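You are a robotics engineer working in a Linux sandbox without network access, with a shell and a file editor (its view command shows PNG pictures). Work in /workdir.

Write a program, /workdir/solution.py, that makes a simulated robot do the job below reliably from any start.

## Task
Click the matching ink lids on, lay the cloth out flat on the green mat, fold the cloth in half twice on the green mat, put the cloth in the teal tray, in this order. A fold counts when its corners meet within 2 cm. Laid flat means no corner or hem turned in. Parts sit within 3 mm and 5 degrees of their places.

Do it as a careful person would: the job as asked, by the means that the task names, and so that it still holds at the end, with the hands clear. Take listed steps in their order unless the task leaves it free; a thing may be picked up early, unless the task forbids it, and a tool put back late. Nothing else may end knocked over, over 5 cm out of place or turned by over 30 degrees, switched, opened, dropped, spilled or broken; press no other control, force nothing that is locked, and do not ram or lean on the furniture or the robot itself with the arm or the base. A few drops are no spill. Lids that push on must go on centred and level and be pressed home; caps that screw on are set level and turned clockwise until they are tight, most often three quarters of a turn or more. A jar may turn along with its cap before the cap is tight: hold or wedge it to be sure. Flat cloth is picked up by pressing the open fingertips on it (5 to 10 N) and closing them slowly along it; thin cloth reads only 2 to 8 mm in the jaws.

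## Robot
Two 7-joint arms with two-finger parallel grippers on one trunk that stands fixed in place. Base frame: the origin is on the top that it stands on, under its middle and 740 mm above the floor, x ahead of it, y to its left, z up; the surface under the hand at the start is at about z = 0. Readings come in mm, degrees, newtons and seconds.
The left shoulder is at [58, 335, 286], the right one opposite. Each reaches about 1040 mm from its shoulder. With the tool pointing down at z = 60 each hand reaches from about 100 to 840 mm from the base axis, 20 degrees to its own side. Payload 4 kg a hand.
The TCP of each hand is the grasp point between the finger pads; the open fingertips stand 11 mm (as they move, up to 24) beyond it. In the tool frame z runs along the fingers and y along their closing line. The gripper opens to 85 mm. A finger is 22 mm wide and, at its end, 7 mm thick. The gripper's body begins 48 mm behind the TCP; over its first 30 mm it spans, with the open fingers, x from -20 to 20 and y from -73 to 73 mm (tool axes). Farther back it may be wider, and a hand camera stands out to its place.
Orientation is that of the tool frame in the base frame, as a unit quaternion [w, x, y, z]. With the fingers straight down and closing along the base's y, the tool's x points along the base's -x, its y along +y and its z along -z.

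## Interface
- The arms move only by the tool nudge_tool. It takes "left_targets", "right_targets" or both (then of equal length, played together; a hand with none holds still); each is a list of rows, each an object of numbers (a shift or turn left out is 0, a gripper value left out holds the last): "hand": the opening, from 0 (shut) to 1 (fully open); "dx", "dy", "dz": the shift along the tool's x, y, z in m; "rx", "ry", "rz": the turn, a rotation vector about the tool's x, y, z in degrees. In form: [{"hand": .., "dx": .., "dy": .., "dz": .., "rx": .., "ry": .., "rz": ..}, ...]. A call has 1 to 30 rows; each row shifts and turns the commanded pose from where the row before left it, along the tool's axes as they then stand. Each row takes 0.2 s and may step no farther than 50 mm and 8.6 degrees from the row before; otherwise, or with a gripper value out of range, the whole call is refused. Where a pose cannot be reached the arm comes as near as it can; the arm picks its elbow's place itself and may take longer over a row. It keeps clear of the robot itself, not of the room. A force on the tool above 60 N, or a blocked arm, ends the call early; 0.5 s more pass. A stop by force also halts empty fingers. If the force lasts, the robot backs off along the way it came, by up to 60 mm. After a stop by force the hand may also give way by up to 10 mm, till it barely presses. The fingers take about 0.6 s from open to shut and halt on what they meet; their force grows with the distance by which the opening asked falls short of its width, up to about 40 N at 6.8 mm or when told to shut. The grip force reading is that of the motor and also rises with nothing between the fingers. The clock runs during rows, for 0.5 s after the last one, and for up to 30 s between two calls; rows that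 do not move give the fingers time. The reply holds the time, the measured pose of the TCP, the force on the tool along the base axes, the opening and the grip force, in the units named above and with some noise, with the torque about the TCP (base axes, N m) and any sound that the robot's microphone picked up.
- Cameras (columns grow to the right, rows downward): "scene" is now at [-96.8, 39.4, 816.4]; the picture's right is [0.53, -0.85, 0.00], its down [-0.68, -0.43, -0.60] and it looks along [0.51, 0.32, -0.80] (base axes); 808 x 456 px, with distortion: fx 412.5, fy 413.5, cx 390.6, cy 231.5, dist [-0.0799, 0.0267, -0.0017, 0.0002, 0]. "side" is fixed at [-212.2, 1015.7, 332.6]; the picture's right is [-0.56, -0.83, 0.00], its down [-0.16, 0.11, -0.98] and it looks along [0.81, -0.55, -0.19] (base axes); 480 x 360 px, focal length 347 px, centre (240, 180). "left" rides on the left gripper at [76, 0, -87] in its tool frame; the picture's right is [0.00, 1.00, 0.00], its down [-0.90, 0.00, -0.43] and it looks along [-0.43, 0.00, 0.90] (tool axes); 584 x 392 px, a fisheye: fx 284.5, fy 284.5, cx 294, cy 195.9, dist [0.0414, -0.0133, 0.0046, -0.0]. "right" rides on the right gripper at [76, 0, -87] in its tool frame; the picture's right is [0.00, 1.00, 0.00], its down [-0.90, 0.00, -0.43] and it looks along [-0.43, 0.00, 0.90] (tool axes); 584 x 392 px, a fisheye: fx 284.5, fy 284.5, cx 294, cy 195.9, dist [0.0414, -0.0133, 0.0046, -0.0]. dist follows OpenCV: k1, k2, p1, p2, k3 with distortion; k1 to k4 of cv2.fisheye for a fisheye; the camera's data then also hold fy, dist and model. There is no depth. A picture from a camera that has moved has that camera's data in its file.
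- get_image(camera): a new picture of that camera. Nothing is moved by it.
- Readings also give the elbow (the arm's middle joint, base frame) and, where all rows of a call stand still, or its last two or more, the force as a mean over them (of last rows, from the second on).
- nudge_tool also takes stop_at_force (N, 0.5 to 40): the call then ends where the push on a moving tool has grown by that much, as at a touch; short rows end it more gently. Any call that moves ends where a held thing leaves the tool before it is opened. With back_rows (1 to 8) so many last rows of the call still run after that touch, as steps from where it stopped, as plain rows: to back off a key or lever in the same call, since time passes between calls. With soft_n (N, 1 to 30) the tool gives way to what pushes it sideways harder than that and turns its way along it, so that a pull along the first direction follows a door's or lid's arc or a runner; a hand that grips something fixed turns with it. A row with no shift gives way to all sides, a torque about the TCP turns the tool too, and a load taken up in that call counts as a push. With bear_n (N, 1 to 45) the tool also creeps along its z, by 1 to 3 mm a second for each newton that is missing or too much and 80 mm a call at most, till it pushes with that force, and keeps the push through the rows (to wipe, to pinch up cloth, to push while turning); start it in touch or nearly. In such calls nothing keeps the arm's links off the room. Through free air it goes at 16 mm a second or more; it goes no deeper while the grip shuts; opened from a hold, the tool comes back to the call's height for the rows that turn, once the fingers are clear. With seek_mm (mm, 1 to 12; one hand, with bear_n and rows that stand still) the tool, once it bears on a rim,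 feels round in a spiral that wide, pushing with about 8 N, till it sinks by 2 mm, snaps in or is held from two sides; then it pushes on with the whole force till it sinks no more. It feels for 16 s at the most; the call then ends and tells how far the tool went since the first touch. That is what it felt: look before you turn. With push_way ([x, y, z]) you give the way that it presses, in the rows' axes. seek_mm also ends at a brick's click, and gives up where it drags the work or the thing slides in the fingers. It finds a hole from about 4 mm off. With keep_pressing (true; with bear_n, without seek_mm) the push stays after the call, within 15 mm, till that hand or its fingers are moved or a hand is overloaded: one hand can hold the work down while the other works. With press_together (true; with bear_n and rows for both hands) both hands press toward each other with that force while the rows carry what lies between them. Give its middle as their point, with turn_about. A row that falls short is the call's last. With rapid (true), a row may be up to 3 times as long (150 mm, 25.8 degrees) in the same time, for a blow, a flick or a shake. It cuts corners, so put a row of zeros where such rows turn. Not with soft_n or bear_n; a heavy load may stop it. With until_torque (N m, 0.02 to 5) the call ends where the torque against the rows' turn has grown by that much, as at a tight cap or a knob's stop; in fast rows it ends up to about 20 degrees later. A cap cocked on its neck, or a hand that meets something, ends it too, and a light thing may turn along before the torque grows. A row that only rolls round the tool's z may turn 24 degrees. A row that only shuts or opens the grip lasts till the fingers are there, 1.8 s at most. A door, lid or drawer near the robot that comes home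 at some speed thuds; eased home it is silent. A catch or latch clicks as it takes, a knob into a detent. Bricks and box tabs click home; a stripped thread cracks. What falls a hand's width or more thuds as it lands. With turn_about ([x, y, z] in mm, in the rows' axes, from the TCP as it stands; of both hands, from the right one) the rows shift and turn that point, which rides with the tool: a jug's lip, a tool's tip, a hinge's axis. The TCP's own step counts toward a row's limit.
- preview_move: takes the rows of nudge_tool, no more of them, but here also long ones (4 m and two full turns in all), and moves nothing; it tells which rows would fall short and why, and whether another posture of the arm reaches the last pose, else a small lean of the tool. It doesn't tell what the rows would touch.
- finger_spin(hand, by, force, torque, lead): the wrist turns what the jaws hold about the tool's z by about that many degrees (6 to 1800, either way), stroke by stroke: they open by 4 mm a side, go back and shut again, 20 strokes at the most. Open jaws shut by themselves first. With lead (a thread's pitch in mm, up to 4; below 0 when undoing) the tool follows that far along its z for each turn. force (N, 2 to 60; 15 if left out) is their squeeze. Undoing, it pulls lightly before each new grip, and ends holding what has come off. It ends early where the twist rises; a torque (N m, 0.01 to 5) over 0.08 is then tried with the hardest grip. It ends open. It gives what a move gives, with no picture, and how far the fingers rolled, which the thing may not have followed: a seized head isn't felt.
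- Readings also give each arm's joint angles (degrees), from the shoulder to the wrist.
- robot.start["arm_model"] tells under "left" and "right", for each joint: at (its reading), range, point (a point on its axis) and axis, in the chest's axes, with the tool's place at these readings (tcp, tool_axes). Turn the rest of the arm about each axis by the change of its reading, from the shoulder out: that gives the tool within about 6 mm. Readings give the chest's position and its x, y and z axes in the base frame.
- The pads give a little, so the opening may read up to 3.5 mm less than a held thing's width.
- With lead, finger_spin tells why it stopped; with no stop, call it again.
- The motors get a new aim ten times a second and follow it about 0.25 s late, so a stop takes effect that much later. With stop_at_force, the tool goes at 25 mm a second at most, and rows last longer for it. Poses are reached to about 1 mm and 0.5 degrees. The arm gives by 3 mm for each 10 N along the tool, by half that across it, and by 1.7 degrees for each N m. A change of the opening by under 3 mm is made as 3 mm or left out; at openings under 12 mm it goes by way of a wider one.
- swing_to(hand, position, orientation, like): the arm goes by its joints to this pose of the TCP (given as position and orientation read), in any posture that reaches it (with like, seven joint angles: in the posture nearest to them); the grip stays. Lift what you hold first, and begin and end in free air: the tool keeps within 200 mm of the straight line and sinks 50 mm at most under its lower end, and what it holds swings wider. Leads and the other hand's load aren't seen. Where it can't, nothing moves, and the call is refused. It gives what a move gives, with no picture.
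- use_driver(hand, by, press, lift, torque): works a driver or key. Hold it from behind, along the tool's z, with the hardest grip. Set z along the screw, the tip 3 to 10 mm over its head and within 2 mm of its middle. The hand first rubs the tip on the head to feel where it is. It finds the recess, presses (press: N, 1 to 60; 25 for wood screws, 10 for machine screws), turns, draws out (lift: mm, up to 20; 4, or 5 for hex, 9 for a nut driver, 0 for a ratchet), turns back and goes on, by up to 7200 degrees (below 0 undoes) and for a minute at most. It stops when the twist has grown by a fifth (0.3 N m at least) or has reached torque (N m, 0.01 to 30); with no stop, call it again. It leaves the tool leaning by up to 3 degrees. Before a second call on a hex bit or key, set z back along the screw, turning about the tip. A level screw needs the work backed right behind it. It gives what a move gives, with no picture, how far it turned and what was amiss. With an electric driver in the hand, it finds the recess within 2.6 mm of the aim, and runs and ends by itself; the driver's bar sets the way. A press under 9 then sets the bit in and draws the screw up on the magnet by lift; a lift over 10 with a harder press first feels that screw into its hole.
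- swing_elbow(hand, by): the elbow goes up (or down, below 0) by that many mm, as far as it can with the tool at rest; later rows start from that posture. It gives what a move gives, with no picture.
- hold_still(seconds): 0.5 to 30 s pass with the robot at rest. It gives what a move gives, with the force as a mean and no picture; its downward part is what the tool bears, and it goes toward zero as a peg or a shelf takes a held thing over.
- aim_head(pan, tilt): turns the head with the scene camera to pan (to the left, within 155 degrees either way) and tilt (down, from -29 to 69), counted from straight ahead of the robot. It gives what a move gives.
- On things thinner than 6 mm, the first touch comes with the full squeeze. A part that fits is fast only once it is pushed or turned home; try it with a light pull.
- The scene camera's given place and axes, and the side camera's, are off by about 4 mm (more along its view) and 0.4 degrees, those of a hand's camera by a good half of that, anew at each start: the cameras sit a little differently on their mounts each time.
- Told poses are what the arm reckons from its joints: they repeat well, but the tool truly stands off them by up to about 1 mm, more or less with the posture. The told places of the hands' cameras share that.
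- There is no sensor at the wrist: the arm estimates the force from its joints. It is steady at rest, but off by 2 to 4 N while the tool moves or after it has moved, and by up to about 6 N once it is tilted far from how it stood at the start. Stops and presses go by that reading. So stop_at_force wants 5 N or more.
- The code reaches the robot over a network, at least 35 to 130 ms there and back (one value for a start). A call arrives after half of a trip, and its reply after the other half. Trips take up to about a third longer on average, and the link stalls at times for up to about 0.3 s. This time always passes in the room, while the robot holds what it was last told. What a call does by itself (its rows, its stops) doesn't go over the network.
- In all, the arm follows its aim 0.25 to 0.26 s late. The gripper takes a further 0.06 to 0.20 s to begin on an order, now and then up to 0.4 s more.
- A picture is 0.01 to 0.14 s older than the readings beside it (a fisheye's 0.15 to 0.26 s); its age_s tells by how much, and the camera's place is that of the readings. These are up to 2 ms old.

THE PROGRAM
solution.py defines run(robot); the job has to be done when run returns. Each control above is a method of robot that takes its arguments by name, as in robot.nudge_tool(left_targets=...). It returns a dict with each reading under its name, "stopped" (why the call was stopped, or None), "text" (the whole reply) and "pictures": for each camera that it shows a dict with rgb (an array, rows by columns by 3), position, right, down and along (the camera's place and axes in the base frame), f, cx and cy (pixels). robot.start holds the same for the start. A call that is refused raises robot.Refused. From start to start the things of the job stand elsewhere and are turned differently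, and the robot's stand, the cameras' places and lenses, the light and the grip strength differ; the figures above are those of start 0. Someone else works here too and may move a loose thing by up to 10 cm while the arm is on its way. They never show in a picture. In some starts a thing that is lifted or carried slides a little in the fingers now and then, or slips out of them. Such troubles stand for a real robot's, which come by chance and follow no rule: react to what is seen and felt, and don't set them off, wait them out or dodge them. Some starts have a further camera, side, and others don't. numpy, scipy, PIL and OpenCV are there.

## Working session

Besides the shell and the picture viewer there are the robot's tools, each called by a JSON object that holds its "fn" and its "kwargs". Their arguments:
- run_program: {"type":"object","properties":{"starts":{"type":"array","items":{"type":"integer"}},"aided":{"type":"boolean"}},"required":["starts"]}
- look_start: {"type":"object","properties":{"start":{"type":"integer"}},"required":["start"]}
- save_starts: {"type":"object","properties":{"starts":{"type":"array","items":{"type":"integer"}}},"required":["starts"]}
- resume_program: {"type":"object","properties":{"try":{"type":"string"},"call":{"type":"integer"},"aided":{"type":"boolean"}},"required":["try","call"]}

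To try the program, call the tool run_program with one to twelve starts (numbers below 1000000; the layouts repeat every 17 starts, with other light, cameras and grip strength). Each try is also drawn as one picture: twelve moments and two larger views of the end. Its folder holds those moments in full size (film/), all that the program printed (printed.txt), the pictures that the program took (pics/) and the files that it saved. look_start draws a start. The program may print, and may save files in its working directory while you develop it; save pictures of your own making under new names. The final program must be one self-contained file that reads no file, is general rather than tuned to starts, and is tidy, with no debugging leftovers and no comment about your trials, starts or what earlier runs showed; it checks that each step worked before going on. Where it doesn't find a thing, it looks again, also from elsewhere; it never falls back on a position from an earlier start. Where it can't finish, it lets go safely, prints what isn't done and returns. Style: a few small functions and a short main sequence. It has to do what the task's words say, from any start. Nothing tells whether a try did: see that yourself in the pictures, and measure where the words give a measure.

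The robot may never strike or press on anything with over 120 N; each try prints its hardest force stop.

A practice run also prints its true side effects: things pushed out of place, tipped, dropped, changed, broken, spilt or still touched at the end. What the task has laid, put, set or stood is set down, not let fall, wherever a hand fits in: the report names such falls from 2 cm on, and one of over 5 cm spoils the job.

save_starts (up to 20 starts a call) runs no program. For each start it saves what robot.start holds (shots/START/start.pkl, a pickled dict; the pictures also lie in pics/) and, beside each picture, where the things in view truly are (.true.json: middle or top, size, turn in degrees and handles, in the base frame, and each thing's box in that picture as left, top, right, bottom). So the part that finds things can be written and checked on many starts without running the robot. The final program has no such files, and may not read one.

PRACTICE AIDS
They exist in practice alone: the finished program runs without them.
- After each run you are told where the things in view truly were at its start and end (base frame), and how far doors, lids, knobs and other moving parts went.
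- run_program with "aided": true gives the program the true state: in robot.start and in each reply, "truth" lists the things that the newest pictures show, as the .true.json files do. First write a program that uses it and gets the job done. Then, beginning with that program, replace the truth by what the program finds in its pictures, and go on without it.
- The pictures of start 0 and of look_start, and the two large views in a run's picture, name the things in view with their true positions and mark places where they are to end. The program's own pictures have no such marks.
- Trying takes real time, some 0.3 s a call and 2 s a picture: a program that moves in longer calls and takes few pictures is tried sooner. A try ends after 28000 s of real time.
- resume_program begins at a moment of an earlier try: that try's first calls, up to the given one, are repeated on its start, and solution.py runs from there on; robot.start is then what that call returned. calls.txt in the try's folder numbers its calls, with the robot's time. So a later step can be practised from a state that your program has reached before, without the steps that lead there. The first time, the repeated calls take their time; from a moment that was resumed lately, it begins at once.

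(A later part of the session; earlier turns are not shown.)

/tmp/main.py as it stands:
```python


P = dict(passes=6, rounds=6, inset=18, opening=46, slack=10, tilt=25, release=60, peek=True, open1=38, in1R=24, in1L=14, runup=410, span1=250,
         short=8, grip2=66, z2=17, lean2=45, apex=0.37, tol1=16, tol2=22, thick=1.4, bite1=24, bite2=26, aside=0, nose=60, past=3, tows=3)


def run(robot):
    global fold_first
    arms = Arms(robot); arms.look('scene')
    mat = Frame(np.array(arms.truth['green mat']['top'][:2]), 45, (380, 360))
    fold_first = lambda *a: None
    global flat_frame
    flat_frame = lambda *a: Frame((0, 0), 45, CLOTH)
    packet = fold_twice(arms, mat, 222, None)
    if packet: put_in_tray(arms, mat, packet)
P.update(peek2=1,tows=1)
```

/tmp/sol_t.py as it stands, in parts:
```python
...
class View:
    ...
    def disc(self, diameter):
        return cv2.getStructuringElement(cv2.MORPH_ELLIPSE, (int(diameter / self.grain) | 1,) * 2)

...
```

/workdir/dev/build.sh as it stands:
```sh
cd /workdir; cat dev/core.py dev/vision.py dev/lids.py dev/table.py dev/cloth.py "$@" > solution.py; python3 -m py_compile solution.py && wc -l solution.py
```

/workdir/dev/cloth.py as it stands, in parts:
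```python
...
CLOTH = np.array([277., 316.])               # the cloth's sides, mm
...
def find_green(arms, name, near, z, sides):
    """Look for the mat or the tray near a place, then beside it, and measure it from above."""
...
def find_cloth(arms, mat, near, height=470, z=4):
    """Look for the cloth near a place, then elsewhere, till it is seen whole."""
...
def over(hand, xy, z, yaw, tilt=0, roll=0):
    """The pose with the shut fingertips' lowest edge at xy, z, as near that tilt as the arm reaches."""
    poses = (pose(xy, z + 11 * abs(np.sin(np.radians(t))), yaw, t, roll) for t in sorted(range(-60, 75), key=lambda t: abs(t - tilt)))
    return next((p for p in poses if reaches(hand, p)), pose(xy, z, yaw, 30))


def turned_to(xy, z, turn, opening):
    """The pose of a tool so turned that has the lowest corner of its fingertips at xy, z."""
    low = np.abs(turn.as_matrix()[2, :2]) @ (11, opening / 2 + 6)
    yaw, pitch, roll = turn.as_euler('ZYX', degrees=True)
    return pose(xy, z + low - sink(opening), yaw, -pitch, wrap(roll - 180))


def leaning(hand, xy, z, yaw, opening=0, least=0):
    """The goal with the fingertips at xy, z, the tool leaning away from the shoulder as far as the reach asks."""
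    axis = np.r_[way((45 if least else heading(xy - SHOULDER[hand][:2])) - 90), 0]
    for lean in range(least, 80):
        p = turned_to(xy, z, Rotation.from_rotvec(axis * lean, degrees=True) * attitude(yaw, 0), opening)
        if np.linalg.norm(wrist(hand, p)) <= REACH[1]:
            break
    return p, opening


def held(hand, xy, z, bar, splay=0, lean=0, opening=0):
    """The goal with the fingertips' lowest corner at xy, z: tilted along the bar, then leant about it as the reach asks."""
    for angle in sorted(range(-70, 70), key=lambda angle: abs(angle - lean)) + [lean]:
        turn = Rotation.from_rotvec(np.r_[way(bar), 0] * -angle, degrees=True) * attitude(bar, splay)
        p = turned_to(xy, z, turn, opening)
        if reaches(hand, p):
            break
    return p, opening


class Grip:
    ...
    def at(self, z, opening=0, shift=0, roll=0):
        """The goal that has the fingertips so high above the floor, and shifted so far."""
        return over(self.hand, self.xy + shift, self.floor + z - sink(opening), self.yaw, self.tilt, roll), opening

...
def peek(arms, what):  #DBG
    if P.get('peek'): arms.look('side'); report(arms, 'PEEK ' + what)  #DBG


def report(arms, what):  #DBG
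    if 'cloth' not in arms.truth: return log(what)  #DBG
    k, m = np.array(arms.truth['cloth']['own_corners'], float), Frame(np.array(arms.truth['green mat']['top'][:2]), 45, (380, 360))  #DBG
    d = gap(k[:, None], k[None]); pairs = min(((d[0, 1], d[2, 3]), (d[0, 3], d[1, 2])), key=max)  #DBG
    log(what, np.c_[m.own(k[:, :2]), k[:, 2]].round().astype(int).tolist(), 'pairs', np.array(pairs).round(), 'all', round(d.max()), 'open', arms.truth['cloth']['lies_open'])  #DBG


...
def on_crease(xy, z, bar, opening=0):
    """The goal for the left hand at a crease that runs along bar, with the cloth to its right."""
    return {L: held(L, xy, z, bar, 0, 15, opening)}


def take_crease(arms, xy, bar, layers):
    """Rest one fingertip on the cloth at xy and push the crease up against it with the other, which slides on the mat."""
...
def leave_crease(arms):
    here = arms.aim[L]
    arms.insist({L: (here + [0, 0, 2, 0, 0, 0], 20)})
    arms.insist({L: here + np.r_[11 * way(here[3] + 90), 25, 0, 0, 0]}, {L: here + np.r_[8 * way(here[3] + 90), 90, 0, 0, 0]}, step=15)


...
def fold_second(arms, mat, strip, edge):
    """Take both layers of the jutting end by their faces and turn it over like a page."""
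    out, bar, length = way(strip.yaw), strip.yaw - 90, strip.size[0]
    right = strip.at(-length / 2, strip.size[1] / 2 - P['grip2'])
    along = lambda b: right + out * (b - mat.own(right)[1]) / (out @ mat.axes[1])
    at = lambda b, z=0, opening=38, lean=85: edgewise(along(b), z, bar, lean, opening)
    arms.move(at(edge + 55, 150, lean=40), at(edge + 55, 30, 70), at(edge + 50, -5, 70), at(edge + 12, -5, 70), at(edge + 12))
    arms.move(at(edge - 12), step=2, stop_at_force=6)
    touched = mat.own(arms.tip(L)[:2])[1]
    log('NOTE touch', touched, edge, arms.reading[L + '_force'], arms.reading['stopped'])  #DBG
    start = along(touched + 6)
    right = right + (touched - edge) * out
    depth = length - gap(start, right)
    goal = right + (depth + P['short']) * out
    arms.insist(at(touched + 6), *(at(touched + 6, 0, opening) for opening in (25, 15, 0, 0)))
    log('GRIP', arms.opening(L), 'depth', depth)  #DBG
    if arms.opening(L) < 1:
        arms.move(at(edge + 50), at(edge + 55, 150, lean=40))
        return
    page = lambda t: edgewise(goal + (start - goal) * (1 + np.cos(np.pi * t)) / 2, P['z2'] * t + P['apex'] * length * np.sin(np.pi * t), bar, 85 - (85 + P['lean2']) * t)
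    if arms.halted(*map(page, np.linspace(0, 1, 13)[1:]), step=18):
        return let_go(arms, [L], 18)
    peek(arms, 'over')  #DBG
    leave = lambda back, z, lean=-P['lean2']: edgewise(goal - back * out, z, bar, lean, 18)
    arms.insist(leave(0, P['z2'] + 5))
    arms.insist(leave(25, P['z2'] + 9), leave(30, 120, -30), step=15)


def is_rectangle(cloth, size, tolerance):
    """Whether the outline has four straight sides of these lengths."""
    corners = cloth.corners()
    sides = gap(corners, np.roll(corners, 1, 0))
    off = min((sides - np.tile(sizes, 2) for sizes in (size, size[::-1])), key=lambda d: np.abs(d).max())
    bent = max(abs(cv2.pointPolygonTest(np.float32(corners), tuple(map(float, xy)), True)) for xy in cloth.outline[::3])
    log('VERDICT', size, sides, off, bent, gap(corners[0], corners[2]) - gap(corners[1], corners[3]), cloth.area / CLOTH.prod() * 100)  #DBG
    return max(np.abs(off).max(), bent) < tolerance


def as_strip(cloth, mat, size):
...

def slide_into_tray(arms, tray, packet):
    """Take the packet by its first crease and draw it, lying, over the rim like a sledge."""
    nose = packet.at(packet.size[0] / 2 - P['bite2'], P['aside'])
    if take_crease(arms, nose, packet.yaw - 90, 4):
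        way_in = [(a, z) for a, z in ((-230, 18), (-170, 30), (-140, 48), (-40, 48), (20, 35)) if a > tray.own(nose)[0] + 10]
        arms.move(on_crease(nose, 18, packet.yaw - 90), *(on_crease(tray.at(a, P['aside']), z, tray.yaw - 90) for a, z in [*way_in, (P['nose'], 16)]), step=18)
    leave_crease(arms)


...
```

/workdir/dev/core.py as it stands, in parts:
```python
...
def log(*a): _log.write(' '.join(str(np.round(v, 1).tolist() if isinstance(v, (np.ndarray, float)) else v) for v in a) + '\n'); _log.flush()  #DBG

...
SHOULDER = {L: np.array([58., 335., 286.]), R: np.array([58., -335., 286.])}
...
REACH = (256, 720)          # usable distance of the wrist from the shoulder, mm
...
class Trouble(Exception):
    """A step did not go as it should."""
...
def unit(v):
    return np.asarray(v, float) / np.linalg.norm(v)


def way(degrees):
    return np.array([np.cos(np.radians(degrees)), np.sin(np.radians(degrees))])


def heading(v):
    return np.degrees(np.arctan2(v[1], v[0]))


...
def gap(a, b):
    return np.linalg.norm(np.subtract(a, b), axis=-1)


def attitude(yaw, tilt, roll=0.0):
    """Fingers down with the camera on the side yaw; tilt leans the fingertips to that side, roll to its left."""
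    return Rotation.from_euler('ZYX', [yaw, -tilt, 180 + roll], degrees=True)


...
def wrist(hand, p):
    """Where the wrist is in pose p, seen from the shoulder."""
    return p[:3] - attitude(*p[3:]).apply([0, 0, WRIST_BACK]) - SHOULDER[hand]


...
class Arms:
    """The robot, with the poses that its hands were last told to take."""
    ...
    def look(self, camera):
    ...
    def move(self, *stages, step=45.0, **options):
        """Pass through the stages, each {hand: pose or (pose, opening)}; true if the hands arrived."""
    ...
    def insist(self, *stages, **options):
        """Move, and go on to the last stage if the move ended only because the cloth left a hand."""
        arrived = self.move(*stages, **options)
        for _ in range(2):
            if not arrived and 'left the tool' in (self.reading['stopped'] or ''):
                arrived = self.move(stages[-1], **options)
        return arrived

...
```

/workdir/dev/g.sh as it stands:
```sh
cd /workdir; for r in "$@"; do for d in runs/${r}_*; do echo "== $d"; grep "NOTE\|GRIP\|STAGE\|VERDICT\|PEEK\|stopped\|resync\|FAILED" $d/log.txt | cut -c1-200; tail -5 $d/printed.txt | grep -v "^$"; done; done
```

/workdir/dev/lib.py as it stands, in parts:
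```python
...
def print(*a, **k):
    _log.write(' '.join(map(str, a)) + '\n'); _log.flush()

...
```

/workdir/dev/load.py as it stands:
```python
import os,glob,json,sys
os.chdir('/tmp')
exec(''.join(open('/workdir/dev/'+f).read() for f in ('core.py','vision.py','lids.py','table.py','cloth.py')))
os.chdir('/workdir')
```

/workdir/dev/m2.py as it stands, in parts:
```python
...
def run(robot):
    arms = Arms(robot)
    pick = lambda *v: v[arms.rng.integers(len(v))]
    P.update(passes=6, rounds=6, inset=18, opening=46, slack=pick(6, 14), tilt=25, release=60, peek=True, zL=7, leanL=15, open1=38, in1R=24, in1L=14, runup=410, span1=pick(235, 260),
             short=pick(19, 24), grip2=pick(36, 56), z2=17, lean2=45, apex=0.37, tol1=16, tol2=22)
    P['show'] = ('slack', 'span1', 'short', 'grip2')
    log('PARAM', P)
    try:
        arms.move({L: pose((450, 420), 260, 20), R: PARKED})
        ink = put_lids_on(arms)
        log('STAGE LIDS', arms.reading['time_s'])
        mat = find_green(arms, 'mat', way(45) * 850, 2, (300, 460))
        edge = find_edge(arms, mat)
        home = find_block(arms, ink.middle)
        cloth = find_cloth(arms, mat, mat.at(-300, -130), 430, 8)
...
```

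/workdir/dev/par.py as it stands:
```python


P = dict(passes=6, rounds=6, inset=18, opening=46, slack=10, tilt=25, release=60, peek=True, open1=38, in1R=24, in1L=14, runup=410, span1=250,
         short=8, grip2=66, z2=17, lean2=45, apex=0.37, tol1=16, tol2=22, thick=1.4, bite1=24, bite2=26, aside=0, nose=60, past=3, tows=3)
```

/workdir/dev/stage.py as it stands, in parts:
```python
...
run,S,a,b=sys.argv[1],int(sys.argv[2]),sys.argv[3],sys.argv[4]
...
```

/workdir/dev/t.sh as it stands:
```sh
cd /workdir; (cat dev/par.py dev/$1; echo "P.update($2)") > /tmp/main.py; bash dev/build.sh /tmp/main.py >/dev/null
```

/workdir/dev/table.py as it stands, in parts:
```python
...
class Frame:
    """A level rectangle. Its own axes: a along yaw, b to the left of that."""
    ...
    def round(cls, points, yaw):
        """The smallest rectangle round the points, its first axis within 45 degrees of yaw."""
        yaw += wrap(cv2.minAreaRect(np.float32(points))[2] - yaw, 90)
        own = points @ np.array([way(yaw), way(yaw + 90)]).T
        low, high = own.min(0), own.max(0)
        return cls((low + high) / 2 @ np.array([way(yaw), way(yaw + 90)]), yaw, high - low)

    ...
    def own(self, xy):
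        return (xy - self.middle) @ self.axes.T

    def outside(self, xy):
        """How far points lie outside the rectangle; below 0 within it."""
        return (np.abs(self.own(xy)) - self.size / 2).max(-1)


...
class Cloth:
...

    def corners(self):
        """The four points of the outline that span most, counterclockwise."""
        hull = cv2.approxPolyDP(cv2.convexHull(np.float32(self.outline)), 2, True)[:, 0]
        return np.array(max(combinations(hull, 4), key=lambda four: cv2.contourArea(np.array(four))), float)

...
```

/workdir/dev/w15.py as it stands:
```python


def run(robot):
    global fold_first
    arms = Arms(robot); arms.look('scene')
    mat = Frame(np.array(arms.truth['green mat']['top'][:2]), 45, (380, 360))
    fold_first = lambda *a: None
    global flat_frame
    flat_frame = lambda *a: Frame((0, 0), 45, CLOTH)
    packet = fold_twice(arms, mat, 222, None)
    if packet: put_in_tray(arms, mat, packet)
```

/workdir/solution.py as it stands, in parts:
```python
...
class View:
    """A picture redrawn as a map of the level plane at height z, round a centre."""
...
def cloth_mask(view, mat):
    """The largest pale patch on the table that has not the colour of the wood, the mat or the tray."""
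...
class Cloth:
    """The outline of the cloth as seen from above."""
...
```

{"fn": "resume_program", "kwargs": {"try": "106_start6", "call": 119, "aided": true}}

```text
start 6: the program crashed; ended at 338 s after 43 calls; force stops 0; side effects: none; picture: runs/115_start6/film.png
truly, at the start (base frame, mm): ink pad block middle [422.0, 308.0, 13.0], turned -132.0 degrees; red ink pad lid middle [294.0, 296.0, 8.0], turned -1.0 degrees; green ink pad lid middle [398.0, 469.0, 8.0], turned -170.0 degrees; blue ink pad lid middle [345.0, 378.0, 8.0], turned -127.0 degrees; cloth middle [510.0, 174.0, 19.0], its own corners [[578.0, 130.0, 1.0], [493.0, 73.0, 1.0], [384.0, 180.0, 1.0], [574.0, 274.0, 2.0]], 32% lying open; green mat top [677.0, 500.0, 2.0], turned -135.0 degrees; cloth tray top [897.0, 734.0, 4.0], turned -132.0 degrees
truly, at the end (base frame, mm): ink pad block middle [422.0, 308.0, 13.0], turned -132.0 degrees; red ink pad lid middle [294.0, 296.0, 8.0], turned -1.0 degrees; green ink pad lid middle [398.0, 469.0, 8.0], turned -170.0 degrees; blue ink pad lid middle [345.0, 378.0, 8.0], turned -127.0 degrees; cloth middle [870.0, 714.0, 16.0], its own corners [[759.0, 647.0, 23.0], [860.0, 650.0, 10.0], [899.0, 644.0, 5.0], [755.0, 655.0, 28.0]], 27% lying open; green mat top [677.0, 500.0, 2.0], turned -135.0 degrees; cloth tray top [897.0, 734.0, 4.0], turned -132.0 degrees; teal tray middle [897.0, 734.0, 13.0], turned -132.0 degrees
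Traceback (most recent call last):
  File "solution.py", line 1183, in run
    if packet: put_in_tray(arms, mat, packet)
               ~~~~~~~~~~~^^^^^^^^^^^^^^^^^^^
  File "solution.py", line 1168, in put_in_tray
    raise Trouble('the cloth is not in the tray')
<run_path>.Trouble: the cloth is not in the tray
```

```bash
cd /workdir; r=$(ls runs | tail -1 | cut -c1-3); bash dev/g.sh $r; python3 dev/stage.py $r 300 'STAGE STRIP' 'xxx' - 190 1
```

```text
== runs/115_start6
STAGE STRIP [[112, -154, 4], [-153, -155, 6], [-165, -159, 4], [115, -151, 3]] pairs [4.0, 12.0] all 279 open 0.5
VERDICT [277.0, 158.0] [158.0, 275.8, 159.1, 276.9] [0.0, -1.2, 1.1, -0.1] 4.4 3.8 51.9
NOTE strip 181.4 [277.0, 158.0] -298.7
NOTE [-2.6, -1.6, 9.5] [567.5, 396.0, 22.5, 46.4, -0.0, -5.0]
GRIP 7.8
NOTE tow 195.5 108 72.0 223.2
STAGE STRIP [[-69, -37, 4], [-68, 231, 2], [-70, 238, -9], [-68, -38, 3]] pairs [2.0, 14.0] all 277 open 0.5
NOTE strip 91.5 [277.0, 158.0] 19.9
[16] t=292.0 l n=13 p=[490.0, 656.6, 2.3, 61.4, 1.2, -85.1] F=[2.0, -0.1, 2.2] w=37.7 gf=0.1 ["stopped in row 11 (left hand): the force on the tool changed by as much as was asked; the commanded pose 
   resync left [-8.1, 6.1, 0.3, -0.0, -0.1, 0.0]
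NOTE touch 220.0 222 [2.0, -0.1, 2.2] stopped in row 11 (left hand): the force on the tool changed by as much as was asked; the commanded pose now lies on the row's line, as far along as the tool got
GRIP 3.0 depth 13.6
PEEK over [[-69, -35, 4], [-65, -23, 18], [-64, -19, 37], [-68, -38, 3]] pairs [3.0, 19.0] all 39 open 0.3
STAGE PACKET [[-70, -36, 4], [-67, -26, 17], [-66, -29, 22], [-68, -38, 3]] pairs [3.0, 6.0] all 21 open 0.3
VERDICT [138.5, 158.0] [141.1, 154.9, 136.8, 159.1] [2.6, -3.1, -1.7, 1.1] 4.7 1.2 26.3
NOTE [-1.8, -0.6, 5.8] [710.6, 588.0, 21.5, -43.7, 0.0, -3.0]
GRIP 2.2
STAGE TRAY [[162, 46, 23], [235, -23, 10], [259, -55, 5], [165, 54, 28]] pairs [10.0, 40.0] all 146 open 0.3
NOTE tray 50.6
VERDICT [164.8, 142.5] [115.0, 202.6, 100.1, 206.3] [-27.5, 37.8, -42.5, 41.5] 54.5 3.2 28.3
    if packet: put_in_tray(arms, mat, packet)
               ~~~~~~~~~~~^^^^^^^^^^^^^^^^^^^
  File "solution.py", line 1168, in put_in_tray
    raise Trouble('the cloth is not in the tray')
<run_path>.Trouble: the cloth is not in the tray
```

View /tmp/a.png

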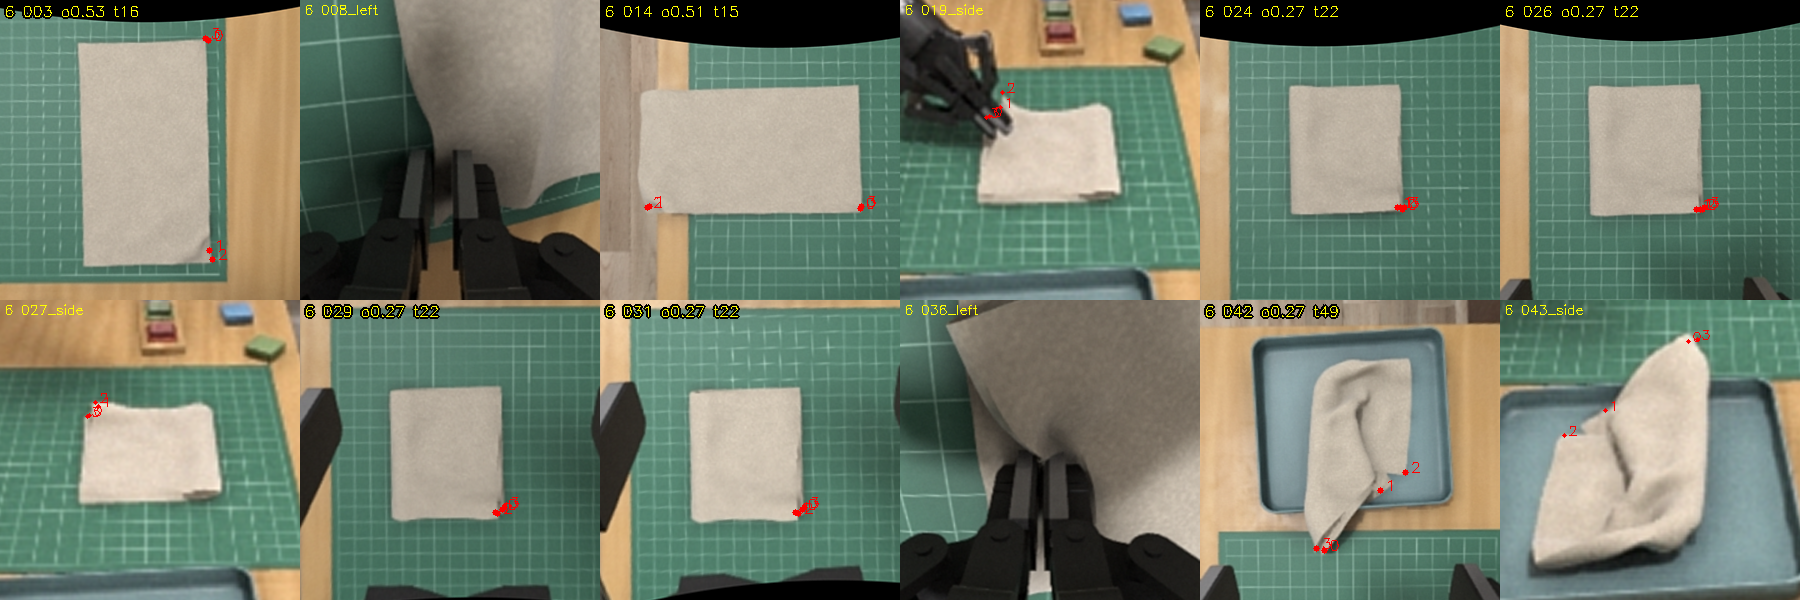

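```bash
cd /workdir; sed -n 138,150p runs/115_start6/calls.txt | cut -c1-120; grep "^\[[789]\]\|^\[10\]\|^\[3[4-8]\]" runs/115_start6/log.txt | cut -c1-200
cat > dev/w16.py <<'E'


def run(robot):
    arms = Arms(robot); arms.look('scene')
    mat = Frame(np.array(arms.truth['green mat']['top'][:2]), 45, (380, 360))
    tray = Frame(np.array([897., 734.]), 48, (210, 230))
    cloth = find_cloth(arms, mat, mat.at(0, 40), 330, 8)
    report(arms, 'STAGE PACKET')
    packet = Frame.round(cloth.outline, mat.yaw)
    if P['mode'] == 'corner':
        tip = packet.at(*packet.size / 2)
        ahead = packet.yaw + 43
        hitch = tip - P['bite2'] * way(ahead)
        goal, final = tray.at(P['nose'], -P['nose'] - 10), tray.yaw - 47
    else:
        ahead = packet.yaw + 90
        hitch = packet.at(0, packet.size[1] / 2 - P['bite2'])
        goal, final = tray.at(P['nose'], 0), tray.yaw
    ok = take_crease(arms, hitch, ahead - 90, 4)
    report(arms, 'STAGE GRIP')
    if not ok: return leave_crease(arms)
    if P['mode'] == 'corner':
        knots = [hitch, hitch + 130 * way(ahead), goal - 300 * way(final), goal]
    else:
        knots = [hitch, hitch + 60 * way(ahead - 45), goal - 330 * way(final), goal]
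    t = np.linspace(0, 1, 25)[:, None]
    path = sum(c * t ** i * (1 - t) ** (3 - i) * k for i, (c, k) in enumerate(zip((1, 3, 3, 1), knots)))
    axle, stages = hitch - 131 * way(ahead), []
    for xy in path:
        axle = xy - 131 * unit(xy - axle)
        z = min(np.interp(tray.outside(xy), (30, 110), (48, 18)), 16 + 0.4 * gap(xy, goal))
        stages.append(on_crease(xy, z, heading(xy - axle) - 90))
    log('NOTE path', mat.own(path[::4]), heading(xy - axle) - final)
    arms.move(*stages[:13], step=18); arms.look('side'); report(arms, 'STAGE HALF')
    arms.move(*stages[13:], step=18); arms.look('side'); report(arms, 'STAGE HELD')
    leave_crease(arms)
    cloth = find_cloth(arms, mat, tray.middle, 380, 10)
    report(arms, 'STAGE TRAY'); is_rectangle(cloth, packet.size, 0)
E
bash dev/t.sh w16.py "mode='corner',bite2=32,nose=52,peek2=1"
```

```text
138 300.4 s get_image
139 301.7 s nudge_tool
140 304.1 s nudge_tool
141 305.3 s swing_elbow
142 307.8 s nudge_tool
143 307.9 s get_image
144 309.8 s nudge_tool
145 309.9 s get_image
146 310.1 s get_image
147 311.8 s nudge_tool
148 311.9 s get_image
149 313.0 s nudge_tool
150 313.1 s get_image
[7] t=270.4 l n=10 p=[580.1, 383.3, 27.7, 46.4, 0.3, -18.0] F=[-0.5, -1.0, 4.1] w=7.8 gf=22.9 
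[8] picture left [[864.0, 472.0, 4.0], [678.0, 281.0, 6.0], [673.0, 271.0, 5.0], [864.0, 475.0, 3.0]] 0.5 16.0
[9] t=276.4 l n=26 p=[572.7, 713.2, 34.9, -48.9, -0.1, -14.0] F=[-1.2, -2.4, -0.2] w=3.0 gf=6.2 
[10] t=277.7 l n=1 p=[572.0, 712.9, 37.0, -48.9, -0.3, -13.9] F=[-1.6, -2.0, -0.4] w=19.6 gf=0.1 
[34] t=320.9 l n=3 p=[710.9, 588.5, 25.1, -43.9, 0.1, -3.0] F=[-1.8, -0.6, 5.8] w=46.2 gf=0.9 
[35] t=323.3 l n=9 p=[696.9, 573.1, 29.2, -43.6, 0.0, -6.5] F=[1.3, -0.3, 3.8] w=2.2 gf=9.9 
[36] picture left [[653.0, 425.0, 4.0], [656.0, 436.0, 17.0], [670.0, 435.0, 19.0], [656.0, 425.0, 3.0]] 0.2 24.0
[37] t=329.1 l n=23 p=[917.8, 759.8, 37.5, -41.6, -0.0, 63.2] F=[1.6, 1.3, 4.4] w=2.2 gf=9.2 
[38] t=330.4 l n=1 p=[917.6, 760.6, 38.2, -41.8, 0.0, 63.1] F=[1.7, 1.3, 5.7] w=20.0 gf=0.1 
```

```bash
cd /workdir; sed -i "s/stages.append(on_crease(xy, z, heading(xy - axle) - 90))/stages.append({L: leaning(L, xy, z, heading(xy - axle) - 90)})/" dev/w16.py; bash dev/t.sh w16.py "mode='corner',bite2=32,nose=46,peek2=1"
```

```text
(no output)
```

{"fn": "resume_program", "kwargs": {"try": "115_start6", "call": 146, "aided": true}}

```text
start 6: the program ran to its end; ended at 336 s after 16 calls; force stops 0; side effects: none; picture: runs/116_start6/film.png
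truly, at the start (base frame, mm): ink pad block middle [422.0, 308.0, 13.0], turned -132.0 degrees; red ink pad lid middle [294.0, 296.0, 8.0], turned -1.0 degrees; green ink pad lid middle [398.0, 469.0, 8.0], turned -170.0 degrees; blue ink pad lid middle [345.0, 378.0, 8.0], turned -127.0 degrees; cloth middle [510.0, 174.0, 19.0], its own corners [[578.0, 130.0, 1.0], [493.0, 73.0, 1.0], [384.0, 180.0, 1.0], [574.0, 274.0, 2.0]], 32% lying open; green mat top [677.0, 500.0, 2.0], turned -135.0 degrees; cloth tray top [897.0, 734.0, 4.0], turned -132.0 degrees
truly, at the end (base frame, mm): ink pad block middle [422.0, 308.0, 13.0], turned -132.0 degrees; red ink pad lid middle [294.0, 296.0, 8.0], turned -1.0 degrees; green ink pad lid middle [398.0, 469.0, 8.0], turned -170.0 degrees; blue ink pad lid middle [345.0, 378.0, 8.0], turned -127.0 degrees; cloth middle [902.0, 722.0, 8.0], its own corners [[804.0, 707.0, 6.0], [809.0, 715.0, 17.0], [808.0, 712.0, 22.0], [805.0, 706.0, 5.0]], 27% lying open; green mat top [677.0, 500.0, 2.0], turned -135.0 degrees; cloth tray top [897.0, 734.0, 4.0], turned -132.0 degrees; teal tray middle [897.0, 734.0, 13.0], turned -132.0 degrees
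```

```bash
cd /workdir; bash dev/t.sh w16.py "mode='nose',bite2=28,nose=42,peek2=1"
```

```text
(no output)
```

{"fn": "resume_program", "kwargs": {"try": "115_start6", "call": 146, "aided": true}}

```text
start 6: the program ran to its end; ended at 336 s after 16 calls; force stops 0; side effects: none; picture: runs/117_start6/film.png
truly, at the start (base frame, mm): ink pad block middle [422.0, 308.0, 13.0], turned -132.0 degrees; red ink pad lid middle [294.0, 296.0, 8.0], turned -1.0 degrees; green ink pad lid middle [398.0, 469.0, 8.0], turned -170.0 degrees; blue ink pad lid middle [345.0, 378.0, 8.0], turned -127.0 degrees; cloth middle [510.0, 174.0, 19.0], its own corners [[578.0, 130.0, 1.0], [493.0, 73.0, 1.0], [384.0, 180.0, 1.0], [574.0, 274.0, 2.0]], 32% lying open; green mat top [677.0, 500.0, 2.0], turned -135.0 degrees; cloth tray top [897.0, 734.0, 4.0], turned -132.0 degrees
truly, at the end (base frame, mm): ink pad block middle [422.0, 308.0, 13.0], turned -132.0 degrees; red ink pad lid middle [294.0, 296.0, 8.0], turned -1.0 degrees; green ink pad lid middle [398.0, 469.0, 8.0], turned -170.0 degrees; blue ink pad lid middle [345.0, 378.0, 8.0], turned -127.0 degrees; cloth middle [890.0, 722.0, 9.0], its own corners [[788.0, 707.0, 7.0], [796.0, 712.0, 17.0], [813.0, 717.0, 11.0], [789.0, 706.0, 5.0]], 27% lying open; green mat top [677.0, 500.0, 2.0], turned -135.0 degrees; cloth tray top [897.0, 734.0, 4.0], turned -132.0 degrees; teal tray middle [897.0, 734.0, 13.0], turned -132.0 degrees
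```

```bash
cd /workdir; cat > dev/two.sh <<'E'
cd /workdir; n=$1; S=${2:-255}; from=${3:-STAGE PACKET}; rs=$(ls runs | cut -c1-3 | uniq | tail -$n); bash dev/g.sh $rs
for r in $rs; do python3 dev/stage.py $r $S "$from" 'xxx' - 150 1; cp /tmp/a.png /tmp/a$r.png; done
python3 - $rs <<'F'
import cv2,numpy as np,sys
ims=[cv2.imread(f'/tmp/a{r}.png') for r in sys.argv[1:]]; w=max(i.shape[1] for i in ims)
cv2.imwrite('/tmp/a.png',np.vstack([np.pad(i,((0,0),(0,w-i.shape[1]),(0,0))) for i in ims]))
F
E
bash dev/two.sh 2 290
```

```text
== runs/116_start6
STAGE PACKET [[-70, -36, 4], [-67, -26, 17], [-66, -29, 22], [-68, -38, 3]] pairs [3.0, 6.0] all 21 open 0.3
NOTE [-1.2, -0.8, 5.9] [659.4, 630.9, 22.9, -1.0, -0.0, -6.0]
GRIP 3.0
STAGE GRIP [[-69, -35, 4], [-66, -24, 19], [-64, -28, 21], [-69, -37, 3]] pairs [2.0, 5.0] all 21 open 0.3
NOTE path [[61.7, 87.2], [102.0, 123.4], [135.2, 139.8], [170.0, 133.8], [214.9, 103.0], [278.6, 44.7], [369.9, -43.6]] 13.2
STAGE HALF [[13, 45, 4], [19, 54, 18], [21, 50, 21], [15, 42, 3]] pairs [3.0, 5.0] all 21 open 0.3
STAGE HELD [[236, 57, 6], [245, 59, 16], [243, 57, 22], [236, 55, 5]] pairs [2.0, 7.0] all 18 open 0.3
STAGE TRAY [[236, 57, 6], [245, 59, 17], [243, 57, 22], [236, 55, 5]] pairs [2.0, 6.0] all 18 open 0.3
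VERDICT [163.7, 142.2] [154.9, 136.1, 153.9, 140.2] [-8.9, -6.1, -9.8, -1.9] 4.0 0.6 25.9
== runs/117_start6
STAGE PACKET [[-70, -36, 4], [-67, -26, 17], [-66, -29, 22], [-68, -38, 3]] pairs [3.0, 6.0] all 21 open 0.3
NOTE [-1.9, -2.7, 8.3] [605.2, 577.3, 22.9, 46.1, 0.0, -6.0]
GRIP 3.0
STAGE GRIP [[-70, -40, 4], [-66, -25, 20], [-64, -22, 24], [-69, -42, 3]] pairs [2.0, 6.0] all 29 open 0.2
NOTE path [[4.4, 79.9], [22.5, 88.7], [42.6, 77.7], [75.7, 55.8], [132.8, 31.6], [224.9, 14.1], [363.0, 12.1]] 1.8
STAGE HALF [[-64, 4, 4], [-50, 13, 22], [-45, 19, 24], [-64, 3, 3]] pairs [1.0, 8.0] all 33 open 0.2
STAGE HELD [[226, 67, 7], [234, 66, 19], [250, 57, 12], [225, 66, 5]] pairs [2.0, 19.0] all 27 open 0.3
STAGE TRAY [[225, 68, 7], [234, 66, 17], [250, 57, 11], [225, 66, 5]] pairs [2.0, 19.0] all 27 open 0.3
VERDICT [163.8, 142.4] [151.9, 136.9, 151.3, 148.6] [-11.9, -5.5, -12.5, 6.1] 5.5 8.0 26.6
```

View /tmp/a.png

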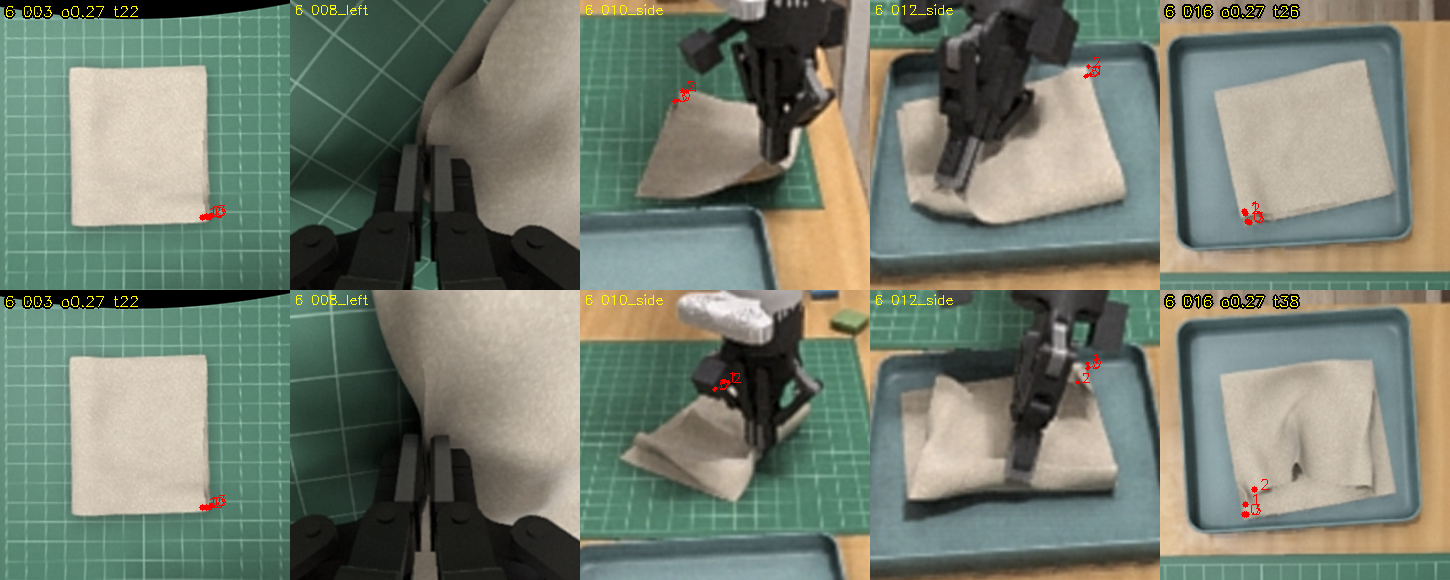

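```bash
cd /workdir; python3 - <<'E'
s=open('dev/cloth.py').read()
def rep(a,b,new):
    global s
    i=s.index(a); j=s.index(b,i) if b else len(s)
    s=s[:i]+new+s[j:]
rep('def leaning','def held','''def leaning(xy, z, yaw):
    """The goal with the left fingertips at xy, z, the tool leaning away from the shoulder as far as the reach asks."""
    axis = np.r_[way(heading(xy - SHOULDER[L][:2]) - 90), 0]
    for lean in range(80):
        p = turned_to(xy, z, Rotation.from_rotvec(axis * lean, degrees=True) * attitude(yaw, 0), 0)
        if np.linalg.norm(wrist(L, p)) <= REACH[1]:
            break
    return {L: p}


''')
rep('def slide_into_tray',None,'''def way_into_tray(tray, hitch, ahead, packet):
    """The stages that draw the packet over the rim in a curve that leaves it square in the tray."""
    goal, final = tray.at(*(packet.size[::-1] / 2 - P['nose']) * (1, -1)), tray.yaw - P['final']
    scale = gap(hitch, goal)
    knots = [hitch, hitch + 0.39 * scale * way(ahead), goal - 0.9 * scale * way(final), goal]
    stages, axle = [], hitch - 131 * way(ahead)
    for t in np.linspace(0, 1, 25):
        xy = np.array([(1 - t) ** 3, 3 * t * (1 - t) ** 2, 3 * t * t * (1 - t), t ** 3]) @ knots
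        axle = xy - 131 * unit(xy - axle)
        z = min(np.interp(tray.outside(xy), (30, 110), (48, 18)), 16 + 0.4 * gap(xy, goal))
        stages.append(leaning(xy, z, heading(xy - axle) - 90))
    return stages


def put_in_tray(arms, mat, packet):
    """Tow the packet by the corner where its creases meet, since all its layers are tied there."""
    for _ in range(P['tows']):
        tray = find_green(arms, 'tray', mat.at(300, 0), 26, (170, 270))
        cloth = find_cloth(arms, mat, packet.middle, 350, 8)
        expected = mat.yaw + np.interp(mat.own(cloth.middle)[0], (30, 300), (43, -35))
        tip = max(cloth.corners(), key=lambda xy: xy @ way(expected))
        ahead = heading(tip - cloth.middle)
        hitch = tip - P['bite2'] * way(ahead)
        if take_crease(arms, hitch, ahead - 90, 4):
            arms.move(*way_into_tray(tray, hitch, ahead, packet), step=18)
        leave_crease(arms)
        cloth = find_cloth(arms, mat, arms.tip(L)[:2] - 70 * way(arms.aim[L][3] + 90), 380, 10)
        report(arms, 'STAGE TRAY'); arms.look('side')  #DBG
        log('NOTE tray', tray.outside(cloth.outline).max())  #DBG
        is_rectangle(cloth, packet.size, 0)  #DBG
        if tray.outside(cloth.outline).max() < 3:
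            return
        packet = Frame(cloth.middle, packet.yaw, packet.size)
    raise Trouble('the cloth is not in the tray')
''')
s=s.replace('''    arms.insist(leave(25, P['z2'] + 9), leave(30, 120, -30), step=15)
''','''    arms.insist(leave(25, P['z2'] + 9), leave(30, 120, -30), step=15)
    report(arms, 'PEEK') if not P.get('peek') else peek(arms, 'left')  #DBG
    pat(arms, right + 18 * out + (P['grip2'] - 16) * way(bar + 180), bar)


def pat(arms, xy, yaw):
    """Press the loose corners down on one another."""
    at = lambda z: {L: (over(L, xy, z, yaw), 0)}
    arms.move(at(90), at(40))
    arms.move(at(4), step=8)
    log('NOTE pat', arms.reading[L + '_force'])  #DBG
    arms.insist(at(90))
''')
s=s.replace("    report(arms, 'PEEK') if not P.get('peek') else peek(arms, 'left')  #DBG\n","    peek(arms, 'left')  #DBG\n")
s=s.replace("cloth.area / CLOTH.prod() * 100)  #DBG\n    return max(np.abs(off)","cloth.area / CLOTH.prod() * 100, 'rumpled', cloth.rumpled())  #DBG\n    return max(np.abs(off)")
open('dev/cloth.py','w').write(s)
s=open('dev/table.py').read()
s=s.replace('''    def corners(self):''','''    def rumpled(self):
        """The area of the dark lines that folds and ruffles cast well within the outline, in square mm."""
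        view = self.view
        lines = cv2.morphologyEx(view.light, cv2.MORPH_BLACKHAT, view.disc(25)) > 0.15
        return (lines & (cv2.erode(self.mask.astype(np.uint8), view.disc(40)) > 0)).sum() * view.grain ** 2

    def corners(self):''')
open('dev/table.py','w').write(s)
s=open('dev/par.py').read()
s=s.replace("short=8","short=2").replace("bite2=26, aside=0, nose=60","bite2=32, nose=26, final=52")
open('dev/par.py','w').write(s)
s=open('dev/m2.py').read()
i=s.index("P = {}"); j=s.index("    log('PARAM'")
s=s[:i]+'''def run(robot):
    arms = Arms(robot)
    pick = lambda *v: v[arms.rng.integers(len(v))]
    P.update(slack=pick(6, 14), span1=pick(235, 260), short=pick(0, 5), grip2=pick(62, 74))
    P['show'] = ('slack', 'span1', 'short', 'grip2')
'''+s[j:]
open('dev/m2.py','w').write(s)
E
cat dev/fake.py | head -60; cat dev/story.py; bash dev/t.sh m2.py ""
```

```text
# kinematic dry run: python3 dev/fake.py  (pictures come from a saved run; only catches Python errors and reach problems)
import sys,os,glob,pickle,numpy as np
from scipy.spatial.transform import Rotation as Rot
os.makedirs('/tmp/fake',exist_ok=True); os.chdir('/tmp/fake')
exec(open('/workdir/solution.py').read())
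class Fake:
    class Refused(Exception): pass
    def __init__(s,start,pics):
        s.start=pickle.load(open(f'/workdir/shots/{start}/start.pkl','rb')); s.r=dict(s.start); s.pics=pics; s.r['stopped']=None; s.r['text']=''; s.worst=0
    def nudge_tool(s,**k):
        s.r=dict(s.r)
        for h in (L,R):
            rows=k.get(h+'_targets')
            if not rows: continue
            assert len(rows)<=30
            p=np.array(s.r[h+'_position'],float); w,x,y,z=s.r[h+'_orientation']; q=Rot.from_quat([x,y,z,w])
            for r in rows:
                d=np.array([r.get(a,0) for a in('dx','dy','dz')])*1000; rv=np.array([r.get(a,0) for a in('rx','ry','rz')])
                assert np.linalg.norm(d)<=50 and np.linalg.norm(rv)<=8.6,(d,rv)
                p=p+q.apply(d); q=q*Rot.from_rotvec(rv,degrees=True)
                if 'hand' in r: s.r[h+'_grip_width']=max(r['hand']*85,2.2)
            x,y,z,w=q.as_quat(); s.r[h+'_position']=p.round(2).tolist(); s.r[h+'_orientation']=[w,x,y,z]
            wv=p-q.apply([0,0,310])-SHOULDER[h]; s.r[h+'_elbow']=(SHOULDER[h]+sum(elbow_circle(wv))).tolist()
        s.r['time_s']=round(s.r['time_s']+0.2*len(rows or k.get('left_targets'))+0.5,1)
        return s.r
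    def get_image(s,camera):
        if camera!='left': return {'pictures':{camera:s.start['pictures'][camera]}}
        f=s.pics.pop(0) if len(s.pics)>1 else s.pics[0]
        return {'pictures':{camera:pickle.load(open(f,'rb'))[0]}}
d=sys.argv[1]; pics=[f'/workdir/runs/{n.split(":")[0] if ":" in n else d}/look{int(n.split(":")[-1]):03d}_left.pkl' for n in sys.argv[2].split(',')]
t=time.process_time(); run(Fake(int(d.split('start')[1])%17,pics)); print(open('log.txt').read()); print('cpu',time.process_time()-t)
# python3 dev/story.py RUN : short account of each start
import sys,glob,re,ast,numpy as np
for d in sorted(glob.glob(f'runs/{sys.argv[1]}_*'),key=lambda d:int(d.split('start')[1])):
    if len(sys.argv)>2 and d.split('start')[1] not in sys.argv[2].split(','): continue
    out=[];last=None;n=0
    for l in open(d+'/log.txt'):
        m=re.match(r'\[(\d+)\]',l)
        if m: n=m.group(1)
        if l.startswith('PARAM'): P=ast.literal_eval(l[6:]); out.append(' '.join(f'{k}={v if not isinstance(v,list) else str(v[-1]).replace(" ","")}' for k,v in P.items() if k in P.get('show',P))+'\n   ')
        elif 'picture left' in l and '[[' in l:
            m=re.search(r'(\[\[.*\]\]) (\S+) (\S+)',l); last=np.array(eval(m.group(1)))
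        elif l.startswith('   cloth'): out.append(f"{n}:{l.split(']')[1].split()[0]}")
        elif l.startswith('PASS'): out.append('P'+{'[-1.0, 0.0]':'-a','[1.0, 0.0]':'+a','[0.0, 1.0]':'+b','[0.0, -1.0]':'-b'}[re.match(r'PASS (\[.*?\])',l).group(1).replace('-0.0','0.0')])
        elif l.startswith('GRIP'): out.append('g'+'/'.join(re.findall(r'(?:GRIP |\[\(|, \()([\d.]+)',l)))
        elif 'left the tool' in l: out.append('SLIP')
        elif 'leant' in l or 'blocked' in l or '60 N' in l and 'passed' in l: out.append('KNOCK@'+n)
        elif l.startswith('STAGE') or l.startswith('FAILED'):
            out.append(l.strip().replace('STAGE ','\n    ').replace(', ',',').replace('.0',''))
    print(d.split('_')[1],' '.join(out))
```

```bash
cd /workdir; cat > /tmp/q.py <<'E'
exec(open('/workdir/dev/load.py').read())
for f in ['114_start6/look025','114_start6/look039','115_start6/look026','116_start6/look016','117_start6/look016','110_start6/look018','110_start6/look007','109_start6/look041','088_start8/look041','115_start6/look003']:
    pic,truth,rd=pickle.load(open('runs/'+f+'_left.pkl','rb'))
    mat=Frame(np.array(truth['green mat']['top'][:2]),45,(380,360))
    v=View(pic,np.array(truth['cloth']['centre'][:2]),300,8,1.5)
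    c=Cloth(v,cloth_mask(v,mat)); print(f,c.rumpled(),round(c.area/CLOTH.prod(),2))
E
python3 /tmp/q.py; bash dev/t.sh w15.py "tows=1"; sed -i "s/arms.truth\['green mat'\]\['top'\]\[:2\]/(677,500)/" solution.py; python3 dev/fake.py 115_start6 3,14,14,24,26,116_start6:16,116_start6:16,26,116_start6:16 2>&1 | grep -v "^\[" | cut -c1-200 | tail -30; bash dev/t.sh m2.py ""
```

```text
114_start6/look025 1170.0 0.27
114_start6/look039 983.25 0.28
115_start6/look026 0.0 0.26
116_start6/look016 0.0 0.26
117_start6/look016 594.0 0.27
110_start6/look018 738.0 0.28
110_start6/look007 0.0 0.08
109_start6/look041 0.0 0.27
088_start8/look041 0.0 0.27
115_start6/look003 0.0 0.51
STAGE STRIP
NOTE strip 91.5 [277.0, 158.0] 19.9
NOTE touch 210.0 222 [0.0, 0.0, 0.0] None
GRIP 2.2 depth 13.6
PEEK over
PEEK left
NOTE pat [0.0, 0.0, 0.0]
   cloth [3.4, 81.6] 43 True [[-72.4, -36.1], [86.7, -29.7], [79.2, 198.3], [-75.6, 196.2]]
STAGE STRIP
NOTE strip 91.5 [277.0, 158.0] 19.9
NOTE touch 210.0 222 [0.0, 0.0, 0.0] None
GRIP 2.2 depth 13.6
PEEK over
PEEK left
NOTE pat [0.0, 0.0, 0.0]
   cloth [5.7, 37.0] 26 True [[-71.4, -32.9], [85.6, -30.8], [85.6, 105.0], [-72.4, 106.1]]
   cloth [5.2, 36.9] 26 True [[-70.7, -35.1], [84.2, -30.9], [85.2, 106.0], [-73.9, 106.0]]
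STAGE PACKET
VERDICT [138.5, 158.0] [141.1, 154.9, 136.8, 159.1] [2.6, -3.1, -1.7, 1.1] 4.7 1.2 26.3 rumpled 0.0
   green [890.1, 733.3] 48.2 [207.3, 226.9]
   green [890.2, 733.5] 48.2 [206.7, 227.1]
   cloth [5.3, 37.0] 26 True [[-72.0, -32.3], [83.9, -31.2], [84.9, 105.6], [-74.2, 105.6]]
NOTE [0.0, 0.0, 0.0] [661.9, 628.3, 22.9, -4.3, 0.0, -6.0]
GRIP 2.2
   cloth [316.3, -0.8] 26 True [[268.1, -92.0], [400.7, -61.2], [368.9, 89.4], [232.1, 58.6]]
STAGE TRAY
NOTE tray -8.6
VERDICT [164.8, 142.5] [154.9, 136.1, 153.9, 140.2] [-9.9, -6.4, -10.8, -2.3] 4.0 0.6 26.0 rumpled 0.0

cpu 1.3068338369999997
```

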